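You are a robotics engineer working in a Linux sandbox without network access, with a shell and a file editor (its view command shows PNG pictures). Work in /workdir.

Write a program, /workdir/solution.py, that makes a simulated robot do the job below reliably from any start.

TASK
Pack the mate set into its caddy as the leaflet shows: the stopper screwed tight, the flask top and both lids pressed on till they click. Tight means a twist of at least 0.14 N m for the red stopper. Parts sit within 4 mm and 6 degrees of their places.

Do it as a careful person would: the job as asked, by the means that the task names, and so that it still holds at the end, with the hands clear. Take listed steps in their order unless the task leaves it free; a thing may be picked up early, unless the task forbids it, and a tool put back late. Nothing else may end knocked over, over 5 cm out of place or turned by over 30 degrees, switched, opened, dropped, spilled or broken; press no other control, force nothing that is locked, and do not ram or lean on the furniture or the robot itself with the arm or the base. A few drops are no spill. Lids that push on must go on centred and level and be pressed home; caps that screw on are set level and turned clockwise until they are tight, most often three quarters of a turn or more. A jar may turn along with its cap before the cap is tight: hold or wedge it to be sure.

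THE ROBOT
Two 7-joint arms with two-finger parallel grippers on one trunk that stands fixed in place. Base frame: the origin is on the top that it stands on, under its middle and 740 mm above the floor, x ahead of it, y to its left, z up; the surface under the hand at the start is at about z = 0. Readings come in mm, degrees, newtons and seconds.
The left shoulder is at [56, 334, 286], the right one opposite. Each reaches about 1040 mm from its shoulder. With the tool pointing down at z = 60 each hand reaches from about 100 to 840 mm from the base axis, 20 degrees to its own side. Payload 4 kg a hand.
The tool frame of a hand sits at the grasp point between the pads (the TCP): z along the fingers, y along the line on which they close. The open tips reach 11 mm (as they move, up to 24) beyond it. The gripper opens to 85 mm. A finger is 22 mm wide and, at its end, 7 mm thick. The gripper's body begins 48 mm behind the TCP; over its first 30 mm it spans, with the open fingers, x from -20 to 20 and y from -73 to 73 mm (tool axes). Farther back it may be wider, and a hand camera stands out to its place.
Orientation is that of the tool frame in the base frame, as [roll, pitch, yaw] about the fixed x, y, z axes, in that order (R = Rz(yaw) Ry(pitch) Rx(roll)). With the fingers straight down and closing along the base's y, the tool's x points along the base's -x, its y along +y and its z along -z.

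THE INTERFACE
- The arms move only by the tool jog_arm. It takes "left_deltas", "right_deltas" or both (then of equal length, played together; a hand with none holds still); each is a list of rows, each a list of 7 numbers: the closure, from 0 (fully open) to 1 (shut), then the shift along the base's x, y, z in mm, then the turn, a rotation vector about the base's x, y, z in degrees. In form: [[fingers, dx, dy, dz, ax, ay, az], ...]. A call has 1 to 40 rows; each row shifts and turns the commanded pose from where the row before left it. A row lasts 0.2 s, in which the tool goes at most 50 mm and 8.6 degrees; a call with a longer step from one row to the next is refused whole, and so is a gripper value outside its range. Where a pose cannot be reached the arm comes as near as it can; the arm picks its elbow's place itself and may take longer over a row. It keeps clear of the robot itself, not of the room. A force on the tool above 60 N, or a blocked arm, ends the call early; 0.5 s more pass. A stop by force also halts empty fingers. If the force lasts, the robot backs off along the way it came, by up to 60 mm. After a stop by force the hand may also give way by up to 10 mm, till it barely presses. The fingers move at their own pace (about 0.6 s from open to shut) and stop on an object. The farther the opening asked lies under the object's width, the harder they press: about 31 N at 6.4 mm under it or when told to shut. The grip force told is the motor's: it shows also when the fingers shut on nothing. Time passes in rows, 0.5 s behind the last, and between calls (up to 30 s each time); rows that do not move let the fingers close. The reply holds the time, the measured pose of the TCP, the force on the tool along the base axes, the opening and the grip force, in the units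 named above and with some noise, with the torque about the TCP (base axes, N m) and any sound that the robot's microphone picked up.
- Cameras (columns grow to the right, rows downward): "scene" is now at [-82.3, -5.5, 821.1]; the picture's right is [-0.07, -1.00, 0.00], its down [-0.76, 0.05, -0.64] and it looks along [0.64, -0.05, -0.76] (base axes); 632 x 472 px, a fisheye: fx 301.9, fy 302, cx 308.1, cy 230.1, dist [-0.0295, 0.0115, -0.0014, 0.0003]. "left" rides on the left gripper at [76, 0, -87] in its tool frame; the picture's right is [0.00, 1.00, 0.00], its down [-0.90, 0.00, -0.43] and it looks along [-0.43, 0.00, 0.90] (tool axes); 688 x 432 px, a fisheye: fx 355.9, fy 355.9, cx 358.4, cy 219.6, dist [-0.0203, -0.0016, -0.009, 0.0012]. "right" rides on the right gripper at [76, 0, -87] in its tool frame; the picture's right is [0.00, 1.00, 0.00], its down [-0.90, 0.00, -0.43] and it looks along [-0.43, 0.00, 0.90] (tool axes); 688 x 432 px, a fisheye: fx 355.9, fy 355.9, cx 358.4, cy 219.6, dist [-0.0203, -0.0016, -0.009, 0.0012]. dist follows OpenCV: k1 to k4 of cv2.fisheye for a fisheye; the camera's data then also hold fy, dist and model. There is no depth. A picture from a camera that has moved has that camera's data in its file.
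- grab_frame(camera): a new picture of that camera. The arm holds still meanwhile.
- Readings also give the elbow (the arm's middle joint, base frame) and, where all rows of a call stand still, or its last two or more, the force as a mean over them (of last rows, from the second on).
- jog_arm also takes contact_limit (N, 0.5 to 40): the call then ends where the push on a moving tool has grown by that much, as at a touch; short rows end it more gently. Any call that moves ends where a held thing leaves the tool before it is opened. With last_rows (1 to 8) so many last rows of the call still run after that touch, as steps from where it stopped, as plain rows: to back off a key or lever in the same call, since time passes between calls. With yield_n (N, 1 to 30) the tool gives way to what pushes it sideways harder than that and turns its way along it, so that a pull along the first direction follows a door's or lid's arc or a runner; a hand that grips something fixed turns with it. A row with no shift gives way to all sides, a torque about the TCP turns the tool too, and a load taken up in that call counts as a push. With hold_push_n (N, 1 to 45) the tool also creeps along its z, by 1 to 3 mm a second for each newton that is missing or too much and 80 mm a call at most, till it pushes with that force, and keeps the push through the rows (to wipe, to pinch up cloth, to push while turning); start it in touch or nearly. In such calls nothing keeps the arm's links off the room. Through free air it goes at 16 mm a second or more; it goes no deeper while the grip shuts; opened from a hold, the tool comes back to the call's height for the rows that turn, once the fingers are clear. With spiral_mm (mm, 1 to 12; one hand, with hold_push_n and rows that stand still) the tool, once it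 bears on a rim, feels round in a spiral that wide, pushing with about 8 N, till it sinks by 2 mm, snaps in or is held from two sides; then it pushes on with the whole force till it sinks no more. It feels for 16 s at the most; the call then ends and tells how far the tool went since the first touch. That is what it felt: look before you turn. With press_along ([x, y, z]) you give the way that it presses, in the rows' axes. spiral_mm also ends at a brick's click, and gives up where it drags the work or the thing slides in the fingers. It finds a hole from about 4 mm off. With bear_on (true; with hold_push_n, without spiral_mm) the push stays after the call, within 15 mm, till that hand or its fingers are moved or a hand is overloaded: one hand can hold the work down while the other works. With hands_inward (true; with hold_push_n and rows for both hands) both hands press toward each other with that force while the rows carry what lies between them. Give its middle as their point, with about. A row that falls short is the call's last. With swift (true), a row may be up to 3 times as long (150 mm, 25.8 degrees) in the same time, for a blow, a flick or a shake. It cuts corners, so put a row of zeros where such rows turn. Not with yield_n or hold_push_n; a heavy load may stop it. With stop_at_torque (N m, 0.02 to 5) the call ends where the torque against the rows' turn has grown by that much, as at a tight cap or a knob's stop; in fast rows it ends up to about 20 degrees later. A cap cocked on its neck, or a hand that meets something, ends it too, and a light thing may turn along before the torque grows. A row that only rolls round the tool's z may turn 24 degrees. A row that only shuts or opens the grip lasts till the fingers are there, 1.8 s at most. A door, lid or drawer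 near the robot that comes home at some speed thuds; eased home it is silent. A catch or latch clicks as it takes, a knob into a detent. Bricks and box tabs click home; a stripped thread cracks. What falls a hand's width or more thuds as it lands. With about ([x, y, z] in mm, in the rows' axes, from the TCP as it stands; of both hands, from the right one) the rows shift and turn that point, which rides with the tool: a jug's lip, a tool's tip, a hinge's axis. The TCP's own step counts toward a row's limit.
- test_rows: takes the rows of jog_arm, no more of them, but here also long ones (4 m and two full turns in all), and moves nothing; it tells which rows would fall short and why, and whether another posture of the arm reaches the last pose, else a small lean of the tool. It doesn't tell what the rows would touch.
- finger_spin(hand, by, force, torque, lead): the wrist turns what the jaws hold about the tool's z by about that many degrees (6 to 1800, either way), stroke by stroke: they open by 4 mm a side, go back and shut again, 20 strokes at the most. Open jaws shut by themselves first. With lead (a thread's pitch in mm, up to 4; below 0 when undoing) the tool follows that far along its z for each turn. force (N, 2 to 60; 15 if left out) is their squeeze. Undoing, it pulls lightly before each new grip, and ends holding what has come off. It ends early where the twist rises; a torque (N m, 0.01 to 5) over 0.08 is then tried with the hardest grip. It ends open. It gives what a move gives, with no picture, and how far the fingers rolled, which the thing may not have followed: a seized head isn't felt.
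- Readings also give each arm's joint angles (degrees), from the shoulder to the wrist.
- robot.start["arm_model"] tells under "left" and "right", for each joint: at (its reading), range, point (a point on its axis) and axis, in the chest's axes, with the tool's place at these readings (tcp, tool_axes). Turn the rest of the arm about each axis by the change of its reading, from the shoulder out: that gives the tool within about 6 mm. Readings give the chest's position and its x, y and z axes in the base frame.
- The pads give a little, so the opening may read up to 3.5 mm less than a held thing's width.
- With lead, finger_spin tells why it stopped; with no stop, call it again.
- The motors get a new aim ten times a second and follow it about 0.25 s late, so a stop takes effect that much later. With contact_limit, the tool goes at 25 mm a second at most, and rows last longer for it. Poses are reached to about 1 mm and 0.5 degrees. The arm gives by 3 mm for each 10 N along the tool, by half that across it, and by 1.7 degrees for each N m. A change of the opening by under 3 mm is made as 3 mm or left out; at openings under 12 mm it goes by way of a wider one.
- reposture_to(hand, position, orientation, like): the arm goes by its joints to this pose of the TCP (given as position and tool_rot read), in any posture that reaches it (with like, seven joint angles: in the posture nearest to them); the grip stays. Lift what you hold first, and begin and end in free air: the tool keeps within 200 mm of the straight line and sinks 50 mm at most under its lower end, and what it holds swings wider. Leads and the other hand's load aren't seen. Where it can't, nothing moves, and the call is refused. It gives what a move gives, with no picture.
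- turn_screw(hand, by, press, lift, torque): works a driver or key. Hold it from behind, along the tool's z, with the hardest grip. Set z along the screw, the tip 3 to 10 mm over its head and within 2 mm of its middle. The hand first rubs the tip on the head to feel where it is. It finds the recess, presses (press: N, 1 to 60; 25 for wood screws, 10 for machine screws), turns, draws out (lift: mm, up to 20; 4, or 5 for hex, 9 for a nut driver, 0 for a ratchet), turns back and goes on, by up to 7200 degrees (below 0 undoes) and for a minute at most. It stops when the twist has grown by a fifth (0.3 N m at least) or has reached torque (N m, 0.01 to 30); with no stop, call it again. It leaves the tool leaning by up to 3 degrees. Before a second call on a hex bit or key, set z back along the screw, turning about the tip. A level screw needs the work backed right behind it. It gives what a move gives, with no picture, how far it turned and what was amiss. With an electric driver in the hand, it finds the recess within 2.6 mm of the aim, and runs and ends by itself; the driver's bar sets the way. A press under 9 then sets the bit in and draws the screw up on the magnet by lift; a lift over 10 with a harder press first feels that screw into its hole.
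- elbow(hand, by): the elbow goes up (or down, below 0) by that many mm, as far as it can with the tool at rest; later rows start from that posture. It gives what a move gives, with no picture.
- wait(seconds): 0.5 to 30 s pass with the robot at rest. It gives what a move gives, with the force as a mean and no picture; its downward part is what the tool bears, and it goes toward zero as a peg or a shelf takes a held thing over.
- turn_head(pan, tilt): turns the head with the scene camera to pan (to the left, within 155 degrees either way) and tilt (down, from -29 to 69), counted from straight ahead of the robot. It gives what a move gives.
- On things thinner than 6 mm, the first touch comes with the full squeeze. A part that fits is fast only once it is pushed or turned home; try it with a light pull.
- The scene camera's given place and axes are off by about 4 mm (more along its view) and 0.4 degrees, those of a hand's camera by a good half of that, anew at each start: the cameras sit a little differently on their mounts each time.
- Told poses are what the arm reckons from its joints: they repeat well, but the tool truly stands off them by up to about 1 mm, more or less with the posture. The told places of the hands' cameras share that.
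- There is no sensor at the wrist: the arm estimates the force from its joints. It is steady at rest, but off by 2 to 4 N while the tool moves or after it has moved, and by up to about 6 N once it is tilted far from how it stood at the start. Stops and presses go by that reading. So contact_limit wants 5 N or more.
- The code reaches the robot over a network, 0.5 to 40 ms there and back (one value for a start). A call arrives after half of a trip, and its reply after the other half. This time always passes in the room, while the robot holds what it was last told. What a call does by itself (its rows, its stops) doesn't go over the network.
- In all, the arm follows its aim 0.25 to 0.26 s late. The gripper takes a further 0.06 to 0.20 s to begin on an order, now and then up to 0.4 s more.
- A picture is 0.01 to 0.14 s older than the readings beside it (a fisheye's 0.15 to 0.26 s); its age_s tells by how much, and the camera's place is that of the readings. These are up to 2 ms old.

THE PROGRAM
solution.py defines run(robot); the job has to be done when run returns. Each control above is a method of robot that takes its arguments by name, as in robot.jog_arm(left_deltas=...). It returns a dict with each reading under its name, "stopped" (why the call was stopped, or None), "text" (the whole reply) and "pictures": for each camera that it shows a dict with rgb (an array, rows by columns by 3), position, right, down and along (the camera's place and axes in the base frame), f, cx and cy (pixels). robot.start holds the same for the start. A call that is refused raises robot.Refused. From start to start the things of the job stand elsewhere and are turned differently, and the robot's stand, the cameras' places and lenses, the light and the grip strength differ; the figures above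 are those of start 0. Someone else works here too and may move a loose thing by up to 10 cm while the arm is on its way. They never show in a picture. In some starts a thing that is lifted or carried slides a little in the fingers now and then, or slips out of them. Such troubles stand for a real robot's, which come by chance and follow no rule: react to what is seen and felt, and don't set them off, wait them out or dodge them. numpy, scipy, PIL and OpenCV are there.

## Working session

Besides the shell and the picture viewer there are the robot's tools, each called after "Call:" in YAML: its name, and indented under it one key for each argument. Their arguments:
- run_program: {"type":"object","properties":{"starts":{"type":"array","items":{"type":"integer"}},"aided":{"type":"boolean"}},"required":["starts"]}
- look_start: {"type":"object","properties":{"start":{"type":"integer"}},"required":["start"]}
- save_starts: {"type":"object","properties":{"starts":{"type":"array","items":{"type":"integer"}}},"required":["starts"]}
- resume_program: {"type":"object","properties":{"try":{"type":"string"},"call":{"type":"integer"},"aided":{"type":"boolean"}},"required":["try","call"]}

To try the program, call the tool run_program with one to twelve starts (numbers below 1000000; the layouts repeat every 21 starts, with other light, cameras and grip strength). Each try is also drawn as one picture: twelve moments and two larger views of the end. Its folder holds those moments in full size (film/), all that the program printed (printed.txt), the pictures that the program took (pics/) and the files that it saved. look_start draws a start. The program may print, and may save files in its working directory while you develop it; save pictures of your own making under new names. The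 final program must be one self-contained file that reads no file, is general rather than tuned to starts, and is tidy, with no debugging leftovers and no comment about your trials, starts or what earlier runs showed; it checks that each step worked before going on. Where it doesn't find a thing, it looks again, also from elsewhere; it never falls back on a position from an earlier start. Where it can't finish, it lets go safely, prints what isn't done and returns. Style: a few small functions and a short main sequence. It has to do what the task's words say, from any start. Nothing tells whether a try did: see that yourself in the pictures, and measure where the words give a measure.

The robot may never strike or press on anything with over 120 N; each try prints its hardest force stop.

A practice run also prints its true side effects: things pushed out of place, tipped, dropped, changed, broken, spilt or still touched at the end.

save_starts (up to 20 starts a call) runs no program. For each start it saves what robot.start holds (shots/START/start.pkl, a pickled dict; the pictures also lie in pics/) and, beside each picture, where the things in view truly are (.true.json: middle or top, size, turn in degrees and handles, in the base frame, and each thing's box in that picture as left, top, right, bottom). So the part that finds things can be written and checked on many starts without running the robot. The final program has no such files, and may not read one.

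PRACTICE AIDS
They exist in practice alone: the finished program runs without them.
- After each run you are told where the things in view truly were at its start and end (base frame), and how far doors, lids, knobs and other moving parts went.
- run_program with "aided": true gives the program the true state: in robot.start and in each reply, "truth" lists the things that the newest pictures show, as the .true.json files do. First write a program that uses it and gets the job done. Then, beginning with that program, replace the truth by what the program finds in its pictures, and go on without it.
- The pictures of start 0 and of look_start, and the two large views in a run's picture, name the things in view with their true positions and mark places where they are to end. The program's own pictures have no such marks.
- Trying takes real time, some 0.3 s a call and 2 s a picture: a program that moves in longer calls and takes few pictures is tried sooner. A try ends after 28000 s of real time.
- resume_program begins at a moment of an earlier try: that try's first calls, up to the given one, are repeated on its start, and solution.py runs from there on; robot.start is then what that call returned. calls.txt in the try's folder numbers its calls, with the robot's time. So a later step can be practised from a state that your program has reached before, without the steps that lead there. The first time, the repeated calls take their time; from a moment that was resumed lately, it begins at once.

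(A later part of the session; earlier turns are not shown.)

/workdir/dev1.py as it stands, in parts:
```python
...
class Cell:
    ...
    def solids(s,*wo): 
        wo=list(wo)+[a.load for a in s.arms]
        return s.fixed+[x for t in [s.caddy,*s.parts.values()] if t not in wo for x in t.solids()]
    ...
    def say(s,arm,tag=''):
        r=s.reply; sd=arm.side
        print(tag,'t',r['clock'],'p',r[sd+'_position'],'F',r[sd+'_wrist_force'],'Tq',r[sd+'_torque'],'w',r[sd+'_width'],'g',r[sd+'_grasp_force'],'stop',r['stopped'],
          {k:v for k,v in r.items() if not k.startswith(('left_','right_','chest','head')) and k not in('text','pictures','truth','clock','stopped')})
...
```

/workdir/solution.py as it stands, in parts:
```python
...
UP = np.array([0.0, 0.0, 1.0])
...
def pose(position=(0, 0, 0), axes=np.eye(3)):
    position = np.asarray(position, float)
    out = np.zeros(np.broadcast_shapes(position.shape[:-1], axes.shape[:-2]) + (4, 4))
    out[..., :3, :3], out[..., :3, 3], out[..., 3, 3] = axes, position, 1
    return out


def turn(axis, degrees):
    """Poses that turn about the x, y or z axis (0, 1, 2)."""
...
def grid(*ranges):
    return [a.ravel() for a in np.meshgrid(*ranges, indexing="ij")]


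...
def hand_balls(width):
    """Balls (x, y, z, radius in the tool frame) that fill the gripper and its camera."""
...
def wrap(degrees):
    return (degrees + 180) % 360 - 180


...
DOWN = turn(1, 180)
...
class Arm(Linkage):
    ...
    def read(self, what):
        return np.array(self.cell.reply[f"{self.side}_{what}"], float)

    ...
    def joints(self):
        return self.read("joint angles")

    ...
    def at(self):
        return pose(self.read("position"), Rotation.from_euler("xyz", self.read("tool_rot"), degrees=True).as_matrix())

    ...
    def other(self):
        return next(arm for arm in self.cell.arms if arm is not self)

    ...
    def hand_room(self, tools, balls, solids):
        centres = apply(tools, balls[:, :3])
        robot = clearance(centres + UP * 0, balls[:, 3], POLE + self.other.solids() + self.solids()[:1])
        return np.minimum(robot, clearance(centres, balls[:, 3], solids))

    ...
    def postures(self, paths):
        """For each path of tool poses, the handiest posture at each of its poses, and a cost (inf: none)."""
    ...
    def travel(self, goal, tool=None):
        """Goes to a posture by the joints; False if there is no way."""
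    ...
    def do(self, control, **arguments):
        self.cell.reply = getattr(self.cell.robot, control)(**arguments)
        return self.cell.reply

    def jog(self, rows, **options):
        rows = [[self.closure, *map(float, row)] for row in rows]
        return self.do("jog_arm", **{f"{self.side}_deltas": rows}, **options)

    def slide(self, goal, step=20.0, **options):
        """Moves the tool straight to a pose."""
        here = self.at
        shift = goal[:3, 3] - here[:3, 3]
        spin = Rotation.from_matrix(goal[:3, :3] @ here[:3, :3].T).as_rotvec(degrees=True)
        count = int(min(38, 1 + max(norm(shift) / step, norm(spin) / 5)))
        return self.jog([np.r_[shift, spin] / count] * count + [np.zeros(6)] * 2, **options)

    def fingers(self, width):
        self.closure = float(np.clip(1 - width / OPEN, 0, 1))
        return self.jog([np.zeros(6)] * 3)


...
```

Call:
run_program:
  starts: [4]
  aided: true

```text
start 4: the program ran to its end; ended at 187 s after 74 calls; force stops 0; side effects: none; picture: runs/008_start4/film.png
truly, at the start (base frame, mm): mate caddy middle [436.0, -15.0, 23.0], turned 30.0 degrees; blue flask middle [357.0, -374.0, 91.0], turned -131.0 degrees; green yerba tin middle [401.0, 239.0, 58.0], turned 8.0 degrees; white sugar tin middle [402.0, 356.0, 51.0], turned -145.0 degrees; small gourd middle [339.0, -223.0, 47.0], turned 79.0 degrees; metal straw middle [341.0, 306.0, 92.0], turned 80.0 degrees; straw brush middle [353.0, 362.0, 83.0], turned 80.0 degrees; red stopper middle [543.0, -280.0, 23.0], turned 18.0 degrees; flask top middle [473.0, -378.0, 35.0], turned 90.0 degrees; green tin lid middle [562.0, 402.0, 19.0], turned 46.0 degrees; white tin lid middle [498.0, 198.0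, 20.0], turned -54.0 degrees; tin board middle [430.0, 321.0, 19.0], turned 80.0 degrees; flask board middle [427.0, -287.0, 4.0], turned 84.0 degrees
truly, at the end (base frame, mm): mate caddy middle [436.0, -15.0, 23.0], turned 30.0 degrees; blue flask middle [338.0, -63.0, 95.0], turned -43.0 degrees; green yerba tin middle [401.0, 239.0, 58.0], turned 8.0 degrees; white sugar tin middle [402.0, 356.0, 51.0], turned -145.0 degrees; small gourd middle [339.0, -223.0, 47.0], turned 79.0 degrees; metal straw middle [341.0, 306.0, 92.0], turned 80.0 degrees; straw brush middle [353.0, 362.0, 83.0], turned 80.0 degrees; red stopper middle [338.0, -63.0, 184.0], turned 65.0 degrees; flask top middle [473.0, -378.0, 35.0], turned 90.0 degrees; green tin lid middle [562.0, 402.0, 19.0], turned 46.0 degrees; white tin lid middle [498.0, 198.0, 20.0], turned -54.0 degrees; mate set leaflet middle [164.0, 48.0, 133.0], turned 91.0 degrees; flask board middle [427.0, -287.0, 4.0], turned 84.0 degrees; tin board middle [430.0, 321.0, 19.0], turned 80.0 degrees
'foot_top_z': [12.0, 177.0]}
clock: 150.1
left_position: [330.0, 519.6, 439.4]
left_tool_rot: [180.0, 0.0, -120.1]
left_wrist_force: [-1.0, -0.2, -1.5]
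left_mean force: [-0.99, -0.18, -1.48]
left_torque: [0.07, -0.2, 0.09]
left_width: 85.1
left_grasp_force: 0.1
left_joint angles: [-37.7, 2.6, -2.5, 79.6, 0.1, 97.8, 155.2]
left_elbow: [71.8, 346.0, 705.9]
right_position: [341.0, -62.4, 213.1]
right_tool_rot: [-179.7, -1.2, -179.0]
right_wrist_force: [0.9, -0.6, -0.2]
right_mean force: [0.61, -0.37, -0.18]
right_torque: [0.12, 0.3, -0.07]
right_width: 51.4
right_grasp_force: 0.0
right_joint angles: [96.0, 41.6, 88.5, 105.9, -42.5, 78.3, -175.4]
right_elbow: [42.0, -45.9, 596.1]
chest position: [-0.1, -0.1, 285.8]
chest axes: [[1.0, 0.0, 0.0], [0.0, 1.0, 0.0], [0.0, 0.0, 1.0]]
head pan, tilt: [-6.7, 50.5]
fingers rolled: 360.0
strokes: 3
 t 150.1 p [341.0, -62.4, 213.1] F [0.9, -0.6, -0.2] Tq [0.12, 0.3, -0.07] w 51.4 g 0.0 stop None {'fingers rolled': 360.0, 'strokes': 3}
{'name': 'red stopper', 'centre': [338.0, -64.0, 186.0], 'size': [36.0, 36.0, 29.0], 'yaw': 65.0, 'tilt': 0, 'foot_top_z': [171.0, 200.0]} {'name': 'blue flask', 'centre': [338.0, -64.0, 95.0], 'size': [58.0, 58.0, 165.0], 'yaw': 130.0, 'tilt': 0, 'foot_top_z': [12.0, 177.0]}
clock: 185.9
left_position: [330.0, 519.6, 439.4]
left_tool_rot: [180.0, 0.0, -120.1]
left_wrist_force: [-0.9, -0.1, -1.5]
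left_mean force: [-0.91, -0.12, -1.53]
left_torque: [0.05, -0.17, 0.08]
left_width: 85.1
left_grasp_force: 0.1
left_joint angles: [-37.6, 2.6, -2.5, 79.6, 0.1, 97.8, 155.2]
left_elbow: [71.8, 346.0, 705.9]
right_position: [339.3, -62.4, 212.5]
right_tool_rot: [-180.0, -1.1, -178.8]
right_wrist_force: [-1.2, 0.8, -1.1]
right_mean force: [-1.36, 0.91, -0.96]
right_torque: [-0.01, -0.06, 0.02]
right_width: 51.1
right_grasp_force: 0.0
right_joint angles: [96.4, 41.4, 88.8, 106.4, -42.6, 78.0, -175.1]
right_elbow: [40.0, -47.0, 596.9]
chest position: [-0.1, -0.1, 285.8]
chest axes: [[1.0, 0.0, 0.0], [0.0, 1.0, 0.0], [0.0, 0.0, 1.0]]
head pan, tilt: [-6.7, 50.5]
fingers rolled: 360.0
strokes: 3
 t 185.9 p [339.3, -62.4, 212.5] F [-1.2, 0.8, -1.1] Tq [-0.01, -0.06, 0.02] w 51.1 g 0.0 stop None {'fingers rolled': 360.0, 'strokes': 3}
{'name': 'red stopper', 'centre': [338.0, -63.0, 184.0], 'size': [36.0, 36.0, 29.0], 'yaw': 65.0, 'tilt': 0, 'foot_top_z': [169.0, 198.0]} {'name': 'blue flask', 'centre': [338.0, -63.0, 95.0], 'size': [58.0, 58.0, 165.0], 'yaw': -43.0, 'tilt': 0, 'foot_top_z': [12.0, 177.0]}
```

```bash
cd /workdir; d=$(ls -d runs/* | tail -1); grep -v -E "^(left|right)_|^chest|^head" $d/printed.txt | cut -c1-330 | head -60
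```

```text
measured flask [ 356.25 -374.25   91.  ] [-0.  0.  1.] 0.9016646318693643 [357.0, -374.0, 91.0]
pick flask 210.0 1.0383414623038087 86.12181448624538
at grasp t 28.7 p [355.6, -374.4, 134.8] F [-0.9, 1.5, -0.7] Tq [-0.03, -0.1, 0.09] w 76.2 g 0.1 stop None {"right joints allow a turn about the tool's z of": [300.0, -230.0]}
err [-0.53 -0.15 -0.46]
closed t 30.2 p [355.4, -374.4, 135.0] F [-1.2, 1.7, -0.5] Tq [-0.09, -0.16, 0.12] w 58.1 g 35.0 stop None {"right joints allow a turn about the tool's z of": [300.0, -230.0]}
[  0.56  -0.03 126.5 ] [ 0.  0. -1.]
lifted t 32.1 p [355.8, -374.6, 185.2] F [-0.9, -0.4, -2.7] Tq [0.08, -0.09, -0.2] w 58.1 g 34.3 stop None {"right joints allow a turn about the tool's z of": [220.0, -140.0]}
inhand [  0.32  -0.61 125.75] [ 0.  0. -1.] 0.8844526941756921
hover 345.0 0.47179455189834413 18.993728588393225
inhand [  0.4   -0.68 125.63] [ 0.  0. -1.] 0.8720974122897135
host [436.03 -15.6    0.21] 0.9152859219172265
inhand [  0.42  -0.7  125.67] [ 0.  0. -1.] 0.8578015019530021
host [435.84 -15.58   0.41] 0.9215941297375012
err [-0.38 -0.1   2.71] [ 42.1  19.5  -2.2 109.6   1.2  50.8   0.5]
lower t 48.5 p [337.8, -64.2, 139.1] F [-0.7, 1.4, -1.7] Tq [0.06, -0.09, -0.02] w 58.1 g 34.2 stop stopped in row 12 (right hand): the force on the tool changed by as much as was asked; the commanded pose now lies on the row's line, as far along as the tool got {"right joints allow a turn about the tool's z of": [240.0, -240.0]
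 t 49.5 p [337.9, -64.1, 139.4] F [-0.6, 1.4, -1.7] Tq [0.06, -0.07, -0.01] w 58.1 g 34.9 stop None {}
foot [338.32 -63.31  13.73]
open t 51.1 p [338.0, -64.0, 138.9] F [-1.3, 1.1, 0.7] Tq [0.05, -0.16, -0.07] w 74.0 g 0.1 stop None {"right joints allow a turn about the tool's z of": [240.0, -240.0]}
measured flask [338.38 -63.06  95.4 ] [ 0.01 -0.    1.  ] 0.8524433328617553 [339.0, -63.0, 95.0]
measured stopper [ 542.85 -279.73   22.22] [-0.   -0.03  1.  ] 0.6703229229533543 [543.0, -280.0, 23.0]
pick stopper 135.0 0.2763168056700041 22.359624990245337
at grasp t 72.6 p [542.6, -280.1, 44.5] F [-1.8, 2.6, 0.5] Tq [-0.17, -0.1, -0.06] w 54.0 g 0.1 stop None {"right joints allow a turn about the tool's z of": [180.0, -280.0]}
err [-0.2   0.19  0.19]
closed t 74.2 p [542.8, -280.8, 45.0] F [0.0, 1.1, -0.7] Tq [-0.05, 0.09, 0.0] w 35.1 g 34.7 stop None {"right joints allow a turn about the tool's z of": [180.0, -280.0]}
[-0.49 -0.49 37.3 ] [ 0.  0. -1.]
lifted t 76.1 p [543.3, -280.4, 94.9] F [-2.5, 0.8, -0.2] Tq [0.09, -0.23, -0.12] w 35.1 g 34.7 stop None {"right joints allow a turn about the tool's z of": [180.0, -280.0]}
inhand [-2.14 -0.38 39.44] [ 0.02 -0.   -1.  ] 0.6298244985667131
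hover 30.0 0.4136807812605927 33.92145068149078
inhand [-1.77 -0.3  39.48] [-0.02  0.   -1.  ] 0.6976839883265294
host [337.95 -62.86  13.02] 0.8182441571795698
inhand [-1.41 -0.16 42.93] [-0.02  0.   -1.  ] 0.6976883984335664
host [337.88 -63.05  12.97] 0.8422128159814869
err [-0.2   0.27  3.36] [ 41.7  16.9  -1.3 102.7  -0.4  61.9 -41.8]
lower t 86.6 p [341.3, -62.7, 214.8] F [-0.7, -0.2, 0.4] Tq [0.13, -0.12, -0.05] w 34.8 g 34.7 stop stopped in row 4 (right hand): the force on the tool changed by as much as was asked; the commanded pose now lies on the row's line, as far along as the tool got {"right joints allow a turn about the tool's z of": [200.0, -290.0],
 t 87.7 p [341.4, -62.6, 214.8] F [-0.8, -0.3, 0.3] Tq [0.12, -0.12, -0.05] w 34.8 g 34.7 stop None {}
foot [338.8  -62.78 171.92]
{'name': 'red stopper', 'centre': [341.0, -63.0, 189.0], 'size': [36.0, 36.0, 29.0], 'yaw': 64.0, 'tilt': 1, 'foot_top_z': [174.0, 204.0]} {'name': 'blue flask', 'centre': [340.0, -64.0, 95.0], 'size': [58.0, 58.0, 165.0], 'yaw': -116.0, 'tilt': 1, 'foot_top_z': [12.0, 178.0]}
clock: 114.3
fingers rolled: 360.0
strokes: 3
 t 114.3 p [340.3, -63.1, 213.0] F [-1.1, 0.4, 0.1] Tq [0.07, -0.07, -0.06] w 51.4 g 0.0 stop None {'fingers rolled': 360.0, 'strokes': 3}
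{'name': 'red stopper', 'centre': [338.0, -64.0, 187.0], 'size': [36.0, 36.0, 29.0], 'yaw': 65.0, 'tilt': 0, 'foot_top_z': [173.0, 202.0]} {'name': 'blue flask', 'centre': [338.0, -64.0, 95.0], 'size': [58.0, 58.0, 165.0], 'yaw': 13.0, 'tilt': 0, 'foot_top_z': [12.0, 177.0]}
clock: 150.1
fingers rolled: 360.0
strokes: 3
 t 150.1 p [341.0, -62.4, 213.1] F [0.9, -0.6, -0.2] Tq [0.12, 0.3, -0.07] w 51.4 g 0.0 stop None {'fingers rolled': 360.0, 'strokes': 3}
{'name': 'red stopper', 'centre': [338.0, -64.0, 186.0], 'size': [36.0, 36.0, 29.0], 'yaw': 65.0, 'tilt': 0, 'foot_top_z': [171.0, 200.0]} {'name': 'blue flask', 'centre': [338.0, -64.0, 95.0], 'size': [58.0, 58.0, 165.0], 'yaw': 130.0, 'tilt': 0, 'foot_top_z': [12.0, 177.0]}
clock: 185.9
fingers rolled: 360.0
strokes: 3
 t 185.9 p [339.3, -62.4, 212.5] F [-1.2, 0.8, -1.1] Tq [-0.01, -0.06, 0.02] w 51.1 g 0.0 stop None {'fingers rolled': 360.0, 'strokes': 3}
{'name': 'red stopper', 'centre': [338.0, -63.0, 184.0], 'size': [36.0, 36.0, 29.0], 'yaw': 65.0, 'tilt': 0, 'foot_top_z': [169.0, 198.0]} {'name': 'blue flask', 'centre': [338.0, -63.0, 95.0], 'size': [58.0, 58.0, 165.0], 'yaw': -43.0, 'tilt': 0, 'foot_top_z': [12.0, 177.0]}
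```

```bash
cd /workdir; cp runs/008_start4/shots.pkl data/e8.pkl; tail -22 runs/008_start4/calls.txt | tr '\n' ';'
cat src/[a-e]_*.py dev1.py > solution.py; cat >> solution.py <<'E'
def tr(c,R):
    r=c.robot.grab_frame(camera='right'); T={t['name']:t for t in r['truth']}
    print('   ',[(n,T[n]['centre'],T[n]['yaw'],T[n]['foot_top_z']) for n in ('red stopper','blue flask') if n in T])
def run(robot):
    c=Cell(robot); L,R=c.arms; P=c.parts
    R.closure=1.0; print(R.joints)
    R.fingers(52); R.slide(pose([338.3,-63.3,213],R.at[:3,:3]),5)
    for k in range(8):
        R.jog([[0,0,0,0,0,20]]*(6 if k==0 else 12)); R.fingers(0)
        for j in range(3):
            R.jog([[0,0,0,0,0,-8]]*10,hold_push_n=25); print('Tq',R.read('torque'),'F',R.read('wrist_force'),R.read('position'),R.read('tool_rot'),R.joints[6],c.reply['stopped'])
        tr(c,R); R.fingers(52)
E
```

```text
53 77.1 s wait;54 77.2 s grab_frame;55 79.6 s reposture_to;56 80.6 s wait;57 80.7 s grab_frame;58 82.9 s jog_arm;59 83.9 s wait;60 83.9 s grab_frame;61 85.3 s jog_arm;62 86.6 s jog_arm;63 87.7 s wait;64 88.7 s wait;65 88.7 s grab_frame;66 114.3 s finger_spin;67 115.4 s wait;68 115.4 s grab_frame;69 150.1 s finger_spin;70 151.1 s wait;71 151.2 s grab_frame;72 185.9 s finger_spin;73 186.9 s wait;74 186.9 s grab_frame;
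```

Call:
resume_program:
  try: "008_start4"
  call: 65
  aided: true

```text
start 4: the program ran to its end; ended at 210 s after 58 calls; force stops 0; side effects: none; picture: runs/009_start4/film.png
truly, at the start (base frame, mm): mate caddy middle [436.0, -15.0, 23.0], turned 30.0 degrees; blue flask middle [357.0, -374.0, 91.0], turned -131.0 degrees; green yerba tin middle [401.0, 239.0, 58.0], turned 8.0 degrees; white sugar tin middle [402.0, 356.0, 51.0], turned -145.0 degrees; small gourd middle [339.0, -223.0, 47.0], turned 79.0 degrees; metal straw middle [341.0, 306.0, 92.0], turned 80.0 degrees; straw brush middle [353.0, 362.0, 83.0], turned 80.0 degrees; red stopper middle [543.0, -280.0, 23.0], turned 18.0 degrees; flask top middle [473.0, -378.0, 35.0], turned 90.0 degrees; green tin lid middle [562.0, 402.0, 19.0], turned 46.0 degrees; white tin lid middle [498.0, 198.0, 20.0], turned -54.0 degrees; tin board middle [430.0, 321.0, 19.0], turned 80.0 degrees; flask board middle [427.0, -287.0, 4.0], turned 84.0 degrees
truly, at the end (base frame, mm): mate caddy middle [436.0, -15.0, 23.0], turned 30.0 degrees; blue flask middle [339.0, -62.0, 95.0], turned 69.0 degrees; green yerba tin middle [401.0, 239.0, 58.0], turned 8.0 degrees; white sugar tin middle [402.0, 356.0, 51.0], turned -145.0 degrees; small gourd middle [339.0, -223.0, 47.0], turned 79.0 degrees; metal straw middle [341.0, 306.0, 92.0], turned 80.0 degrees; straw brush middle [353.0, 362.0, 83.0], turned 80.0 degrees; red stopper middle [339.0, -62.0, 184.0], turned 151.0 degrees; flask top middle [473.0, -378.0, 35.0], turned 90.0 degrees; green tin lid middle [562.0, 402.0, 19.0], turned 46.0 degrees; white tin lid middle [498.0, 198.0, 20.0], turned -54.0 degrees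; mate set leaflet middle [164.0, 48.0, 133.0], turned 91.0 degrees; flask board middle [427.0, -287.0, 4.0], turned 84.0 degrees; tin board middle [430.0, 321.0, 19.0], turned 80.0 degrees
136.0, [12.0, 177.0])]
Tq [ 0.43 -0.02 -0.07] F [-4.9 -1.5 22.2] [338.3 -62.3 184.9] [179.9   1.1  41.5] -44.2 None
Tq [ 0.06 -0.1   0.39] F [-5.6 -2.7 27.1] [339.5 -62.3 184.9] [-179.9    1.4  -38.5] -104.7 None
Tq [-0.07  0.16  0.22] F [-4.5 -2.5 24.7] [338.9 -63.1 185. ] [ 179.8    1.7 -118.3] -171.6 None
    [('red stopper', [340.0, -61.0, 184.0], 81.0, [169.0, 198.0]), ('blue flask', [340.0, -62.0, 95.0], -1.0, [12.0, 177.0])]
Tq [ 0.31 -0.05  0.07] F [-5.4 -2.9 24. ] [338.3 -62.6 173.5] [-179.9    1.4   41.6] -43.5 None
Tq [-0.09 -0.02  0.32] F [-8.4  0.6 24.4] [338.  -61.2 173.3] [180.    1.3 -37.9] -104.4 None
Tq [-0.43  0.03  0.07] F [-3.6  2.4 24.4] [340.5 -61.4 173.1] [-180.     1.9 -118.1] -171.1 None
    [('red stopper', [340.0, -63.0, 183.0], -145.0, [169.0, 198.0]), ('blue flask', [340.0, -63.0, 94.0], 133.0, [12.0, 177.0])]
Tq [0.15 0.23 0.16] F [-2.7 -2.4 26.5] [338.9 -62.  173.4] [-180.     0.8   41.9] -45.1 None
Tq [-0.38 -0.15  0.32] F [-5.4 -0.3 26.8] [339.4 -61.8 173. ] [180.    1.1 -38.1] -106.0 None
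Tq [-0.12  0.08  0.15] F [-5.9 -3.5 24.6] [338.8 -62.4 173.1] [-180.     1.4 -118.1] -172.2 None
    [('red stopper', [339.0, -62.0, 183.0], -157.0, [169.0, 198.0]), ('blue flask', [339.0, -62.0, 94.0], 121.0, [12.0, 177.0])]
Tq [ 0.4  -0.2   0.16] F [-5.3 -1.6 27.8] [339.5 -61.2 173.2] [180.    0.9  41.7] -50.2 None
Tq [-0.02 -0.05  0.25] F [-4.8 -3.2 28.9] [339.6 -62.5 173.3] [-180.     0.9  -38.2] -111.1 None
Tq [-0.36  0.29  0.3 ] F [-6.4 -1.7 26.9] [338.4 -62.6 173.1] [-180.     1.6 -117.9] -175.3 None
    [('red stopper', [339.0, -62.0, 183.0], -170.0, [169.0, 198.0]), ('blue flask', [339.0, -62.0, 94.0], 108.0, [12.0, 177.0])]
Tq [ 0.21 -0.31  0.15] F [-5.   0.2 24.3] [339.  -61.7 173.2] [-180.     0.8   41.9] -51.2 None
Tq [-0.29 -0.22  0.28] F [-5.5  1.  24.4] [339.  -62.1 173.2] [180.    1.1 -38.2] -112.2 None
Tq [0.1  0.35 0.25] F [-5.9 -1.7 23.8] [338.9 -61.7 173.2] [ 180.     1.4 -118.1] -175.5 None
    [('red stopper', [340.0, -61.0, 183.0], 176.0, [169.0, 198.0]), ('blue flask', [340.0, -61.0, 94.0], 94.0, [12.0, 177.0])]
Tq [0.24 0.01 0.24] F [-4.9 -0.2 26.6] [339.  -62.1 173.2] [-180.     0.7   41.7] -54.0 None
Tq [ 0.13 -0.11  0.2 ] F [-4.3  0.9 23. ] [339.4 -61.7 173.2] [180.    1.2 -38.4] -115.3 None
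Tq [0.11 0.11 0.23] F [-6.5 -1.  23.2] [339.1 -61.9 173.2] [ 180.     1.5 -118.2] -175.4 None
    [('red stopper', [339.0, -62.0, 183.0], 151.0, [169.0, 198.0]), ('blue flask', [339.0, -62.0, 94.0], 69.0, [12.0, 177.0])]
```

```bash
cd /workdir; d=$(ls -d runs/* | tail -1); cut -c1-220 $d/printed.txt | head -12
```

```text
[ 41.7  17.6  -1.4 103.6  -0.4  60.3 -41.8]
Tq [-0.44  0.1   0.03] F [-3.  -0.7 24.8] [339.6 -62.5 211.7] [179.5   1.1  40.9] -34.4 None
Tq [-0.17  0.06 -0.09] F [-3.2 -2.2 24.3] [339.1 -62.4 210.8] [179.6   1.3 -38.7] -97.4 None
Tq [ 0.   -0.02 -0.14] F [-3.8 -1.7 22.2] [339.8 -62.5 209.8] [ 179.8    2.2 -119.1] -168.2 None
    [('red stopper', [340.0, -62.0, 186.0], -176.0, [171.0, 201.0]), ('blue flask', [340.0, -62.0, 95.0], -119.0, [12.0, 178.0])]
Tq [-0.03  0.03 -0.04] F [-5.5 -0.9 25.3] [338.8 -62.5 200.5] [180.    1.2  41.1] -41.8 None
Tq [ 0.17 -0.28  0.  ] F [-8.4 -2.7 27.6] [338.5 -61.5 200. ] [179.9   1.2 -38.6] -102.9 None
Tq [-0.04 -0.03 -0.04] F [-5.6 -1.3 26.2] [339.  -61.6 199.9] [ 179.8    1.9 -118.4] -170.9 None
    [('red stopper', [339.0, -62.0, 184.0], -54.0, [169.0, 198.0]), ('blue flask', [339.0, -62.0, 95.0], -136.0, [12.0, 177.0])]
Tq [ 0.43 -0.02 -0.07] F [-4.9 -1.5 22.2] [338.3 -62.3 184.9] [179.9   1.1  41.5] -44.2 None
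Tq [ 0.06 -0.1   0.39] F [-5.6 -2.7 27.1] [339.5 -62.3 184.9] [-179.9    1.4  -38.5] -104.7 None
Tq [-0.07  0.16  0.22] F [-4.5 -2.5 24.7] [338.9 -63.1 185. ] [ 179.8    1.7 -118.3] -171.6 None
```

```bash
cd /workdir; cat src/[a-e]_*.py dev1.py > solution.py; cat >> solution.py <<'E'
def tr(c,R):
    r=c.robot.grab_frame(camera='right'); T={t['name']:t for t in r['truth']}
    a,b=T['red stopper'],T['blue flask']
    print('   rel',wrap(a['yaw']-b['yaw']),'flask',b['yaw'],a['foot_top_z'],'Tq',R.read('torque')[2],'L',R.other.read('torque')[2],'tool',R.read('tool_rot')[2],R.read('position')[2],c.reply['stopped'],[v for k,v in c.reply.items() if 'sound' in k or 'hear' in k or 'micro' in k])
    return wrap(a['yaw']-b['yaw'])
def run(robot):
    c=Cell(robot); L,R=c.arms; P=c.parts; F=P['flask']; F.place=pose([338.4,-63.2,12])
    R.closure=1.0
    R.fingers(52); R.slide(pose([338.3,-63.3,213],R.at[:3,:3]),5)
    lean,az,flip=grid([60,70,80],np.arange(0,360,15),[0,180])
    tools=F.place@pose(UP*100)@turn(2,az)@turn(1,lean)@DOWN@turn(2,flip)
    paths=np.stack([tools@pose(-UP*80),tools],1); q,cost=L.postures(paths)
    room=L.hand_room(paths,hand_balls(85),c.solids(F,P['stopper'])).min(1); cost+=np.maximum(0,15-room); i=cost.argmin(); print(lean[i],az[i],room[i],cost[i])
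    print(L.travel(q[i,0],paths[i,0])); L.slide(paths[i,1],10); L.fingers(0); c.say(L)
    R.jog([[0,0,0,0,0,20]]*6); R.fingers(0); R.jog([[0,0,-2.6/30,0,0,-8]]*30); tr(c,R)
    R.fingers(52); R.jog([[0,0,0,0,0,20]]*12); R.fingers(0); R.jog([[0,0,-1.8/20,0,0,-8]]*20); tr(c,R)
    for k in range(16):
        R.jog([[0,0,-.05,0,0,-3]]*2+[[0]*6]*3); tr(c,R)
        if R.read('torque')[2]>.9: break
    R.fingers(52); tr(c,R); R.do('wait',seconds=3); tr(c,R); print(c.reply.keys())
E
```

```text
(no output)
```

Call:
resume_program:
  try: "008_start4"
  call: 65
  aided: true

```text
start 4: the program ran to its end; ended at 154 s after 52 calls; force stops 0; side effects: mt flask is still touched; picture: runs/010_start4/film.png
truly, at the start (base frame, mm): mate caddy middle [436.0, -15.0, 23.0], turned 30.0 degrees; blue flask middle [357.0, -374.0, 91.0], turned -131.0 degrees; green yerba tin middle [401.0, 239.0, 58.0], turned 8.0 degrees; white sugar tin middle [402.0, 356.0, 51.0], turned -145.0 degrees; small gourd middle [339.0, -223.0, 47.0], turned 79.0 degrees; metal straw middle [341.0, 306.0, 92.0], turned 80.0 degrees; straw brush middle [353.0, 362.0, 83.0], turned 80.0 degrees; red stopper middle [543.0, -280.0, 23.0], turned 18.0 degrees; flask top middle [473.0, -378.0, 35.0], turned 90.0 degrees; green tin lid middle [562.0, 402.0, 19.0], turned 46.0 degrees; white tin lid middle [498.0, 198.0, 20.0], turned -54.0 degrees; tin board middle [430.0, 321.0, 19.0], turned 80.0 degrees; flask board middle [427.0, -287.0, 4.0], turned 84.0 degrees
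truly, at the end (base frame, mm): mate caddy middle [436.0, -15.0, 23.0], turned 30.0 degrees; blue flask middle [338.0, -63.0, 95.0], turned -117.0 degrees; green yerba tin middle [401.0, 239.0, 58.0], turned 8.0 degrees; white sugar tin middle [402.0, 356.0, 51.0], turned -145.0 degrees; small gourd middle [339.0, -223.0, 47.0], turned 79.0 degrees; metal straw middle [341.0, 306.0, 92.0], turned 80.0 degrees; straw brush middle [353.0, 362.0, 83.0], turned 80.0 degrees; red stopper middle [338.0, -63.0, 183.0], turned -73.0 degrees; flask top middle [473.0, -378.0, 35.0], turned 90.0 degrees; green tin lid middle [562.0, 402.0, 19.0], turned 46.0 degrees; white tin lid middle [498.0, 198.0, 20.0], turned -54.0 degrees; mate set leaflet middle [164.0, 48.0, 133.0], turned 91.0 degrees; flask board middle [427.0, -287.0, 4.0], turned 84.0 degrees; tin board middle [430.0, 321.0, 19.0], turned 80.0 degrees
80 30 18.783075551294132 1.9990051118995327
True
 t 101.3 p [338.9, -63.2, 112.4] F [-1.5, -0.2, 2.4] Tq [0.13, -0.37, 0.55] w 57.7 g 35.0 stop None {"left joints allow a turn about the tool's z of": [100.0, -330.0]}
   rel -60.0 flask -117.0 [171.0, 201.0] Tq -0.07 L 0.6 tool -119.0 210.1 None []
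   rel 140.0 flask -117.0 [170.0, 199.0] Tq -0.06 L 0.55 tool -39.2 208.4 None []
   rel 134.0 flask -117.0 [170.0, 199.0] Tq -0.21 L 0.66 tool -45.0 208.4 None []
   rel 128.0 flask -117.0 [170.0, 199.0] Tq -0.07 L 0.66 tool -51.3 208.3 None []
   rel 122.0 flask -117.0 [170.0, 199.0] Tq -0.1 L 0.78 tool -57.2 208.2 None []
   rel 116.0 flask -117.0 [169.0, 198.0] Tq -0.19 L 0.6 tool -62.9 208.1 None []
   rel 110.0 flask -117.0 [169.0, 198.0] Tq -0.08 L 0.65 tool -69.2 208.0 None []
   rel 104.0 flask -117.0 [169.0, 198.0] Tq 0.01 L 0.79 tool -75.1 208.0 None []
   rel 98.0 flask -117.0 [169.0, 198.0] Tq 0.01 L 0.84 tool -81.2 207.9 None []
   rel 92.0 flask -117.0 [169.0, 198.0] Tq -0.02 L 0.79 tool -87.2 207.9 None []
   rel 86.0 flask -117.0 [169.0, 198.0] Tq -0.21 L 0.95 tool -93.0 208.1 None []
   rel 80.0 flask -117.0 [169.0, 198.0] Tq -0.09 L 0.82 tool -99.2 208.0 None []
   rel 74.0 flask -117.0 [169.0, 198.0] Tq -0.04 L 0.7 tool -105.2 207.9 None []
   rel 68.0 flask -117.0 [169.0, 198.0] Tq -0.03 L 0.56 tool -111.0 207.9 None []
   rel 62.0 flask -117.0 [169.0, 198.0] Tq -0.07 L 0.58 tool -117.0 207.8 None []
   rel 56.0 flask -117.0 [169.0, 198.0] Tq -0.04 L 0.59 tool -123.2 207.7 None []
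   rel 50.0 flask -117.0 [169.0, 198.0] Tq -0.03 L 0.61 tool -129.0 207.7 None []
   rel 44.0 flask -117.0 [169.0, 198.0] Tq 0.0 L 0.65 tool -135.2 207.3 None []
   rel 44.0 flask -117.0 [169.0, 198.0] Tq 0.0 L 0.57 tool -135.2 207.3 None []
   rel 44.0 flask -117.0 [169.0, 198.0] Tq 0.0 L 0.58 tool -135.2 207.3 None []
dict_keys(['stopped', 'text', 'clock', 'left_position', 'left_tool_rot', 'left_wrist_force', 'left_mean force', 'left_torque', 'left_width', 'left_grasp_force', 'left_joint angles', 'left_elbow', 'right_position', 'right_tool_rot', 'right_wrist_force', 'right_mean force', 'right_torque', 'right_width', 'right_grasp_force', 'right_joint angles', 'right_elbow', 'chest position', 'chest axes', 'head pan, tilt', 'truth', 'pictures'])
```

```bash
cd /workdir; d=$(ls -d runs/* | tail -1); cut -c1-220 $d/printed.txt | head -8
```

```text
80 30 18.783075551294132 1.9990051118995327
True
 t 101.3 p [338.9, -63.2, 112.4] F [-1.5, -0.2, 2.4] Tq [0.13, -0.37, 0.55] w 57.7 g 35.0 stop None {"left joints allow a turn about the tool's z of": [100.0, -330.0]}
   rel -60.0 flask -117.0 [171.0, 201.0] Tq -0.07 L 0.6 tool -119.0 210.1 None []
   rel 140.0 flask -117.0 [170.0, 199.0] Tq -0.06 L 0.55 tool -39.2 208.4 None []
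   rel 134.0 flask -117.0 [170.0, 199.0] Tq -0.21 L 0.66 tool -45.0 208.4 None []
   rel 128.0 flask -117.0 [170.0, 199.0] Tq -0.07 L 0.66 tool -51.3 208.3 None []
   rel 122.0 flask -117.0 [170.0, 199.0] Tq -0.1 L 0.78 tool -57.2 208.2 None []
```

```bash
cd /workdir && ls -la . src data runs 2>/dev/null | head -100 && wc -l src/*.py *.py
```

```text
.:
total 132
drwxr-xr-x  9 agent agent  4096 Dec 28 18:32 .
drwxr-xr-x 22 root  root   4096 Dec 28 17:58 ..
-rw-r--r--  1 agent agent  1263 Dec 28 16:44 base0.py
drwxr-xr-x  2 agent agent  4096 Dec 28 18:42 data
-rw-r--r--  1 agent agent  1644 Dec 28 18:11 dev0.py
-rw-r--r--  1 agent agent 11776 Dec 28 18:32 dev1.py
-rw-r--r--  1 agent agent  1256 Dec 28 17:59 kin.py
-rw-r--r--  1 agent agent   971 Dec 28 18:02 look1.py
-rw-r--r--  1 agent agent   509 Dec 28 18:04 mont.py
drwxr-xr-x  2 agent agent  4096 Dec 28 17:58 pics
drwxr-xr-x 11 agent agent  4096 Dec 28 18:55 runs
drwxr-xr-x 22 agent agent  4096 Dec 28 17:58 shots
-rw-r--r--  1 agent agent 37825 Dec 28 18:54 solution.py
drwxr-xr-x  2 agent agent  4096 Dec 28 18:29 src
drwxr-xr-x  3 agent agent  4096 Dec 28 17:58 start0
-rw-r--r--  1 agent agent   984 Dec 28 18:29 t_geo.py
-rw-r--r--  1 agent agent   627 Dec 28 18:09 t_kin.py
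-rw-r--r--  1 agent agent  1194 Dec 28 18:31 t_pock.py
-rw-r--r--  1 agent agent   577 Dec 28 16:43 truthtab.py
-rw-r--r--  1 agent agent  2893 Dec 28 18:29 util.py
drwxr-xr-x  2 agent agent  4096 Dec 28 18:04 v

data:
total 53388
drwxr-xr-x 2 agent agent     4096 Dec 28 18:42 .
drwxr-xr-x 9 agent agent     4096 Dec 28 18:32 ..
-rw-r--r-- 1 agent agent 14339148 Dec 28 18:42 e8.pkl
-rw-r--r-- 1 agent agent 40317834 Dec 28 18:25 geo4.pkl

runs:
total 44
drwxr-xr-x 11 agent agent 4096 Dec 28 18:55 .
drwxr-xr-x  9 agent agent 4096 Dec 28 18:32 ..
drwxr-xr-x  2 agent agent 4096 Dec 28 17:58 002_start0
drwxr-xr-x  4 agent agent 4096 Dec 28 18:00 003_start0
drwxr-xr-x  4 agent agent 4096 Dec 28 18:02 004_start0
drwxr-xr-x  4 agent agent 4096 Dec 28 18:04 005_start9
drwxr-xr-x  3 agent agent 4096 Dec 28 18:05 006_start15
drwxr-xr-x  4 agent agent 4096 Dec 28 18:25 007_start4
drwxr-xr-x  4 agent agent 4096 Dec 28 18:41 008_start4
drwxr-xr-x  4 agent agent 4096 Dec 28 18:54 009_start4
drwxr-xr-x  4 agent agent 4096 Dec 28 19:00 010_start4

src:
total 44
drwxr-xr-x 2 agent agent 4096 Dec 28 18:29 .
drwxr-xr-x 9 agent agent 4096 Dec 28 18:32 ..
-rw-r--r-- 1 agent agent 2766 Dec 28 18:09 a_geom.py
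-rw-r--r-- 1 agent agent 5175 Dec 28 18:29 b_arm.py
-rw-r--r-- 1 agent agent 5887 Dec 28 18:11 c_motion.py
-rw-r--r-- 1 agent agent 5211 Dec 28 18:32 d_parts.py
-rw-r--r-- 1 agent agent 5526 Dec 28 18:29 e_vision.py
   81 src/a_geom.py
   90 src/b_arm.py
  122 src/c_motion.py
   99 src/d_parts.py
   96 src/e_vision.py
   26 base0.py
   33 dev0.py
   84 dev1.py
   27 kin.py
   21 look1.py
   10 mont.py
  592 solution.py
   17 t_geo.py
   10 t_kin.py
   22 t_pock.py
   12 truthtab.py
   40 util.py
 1382 total
```

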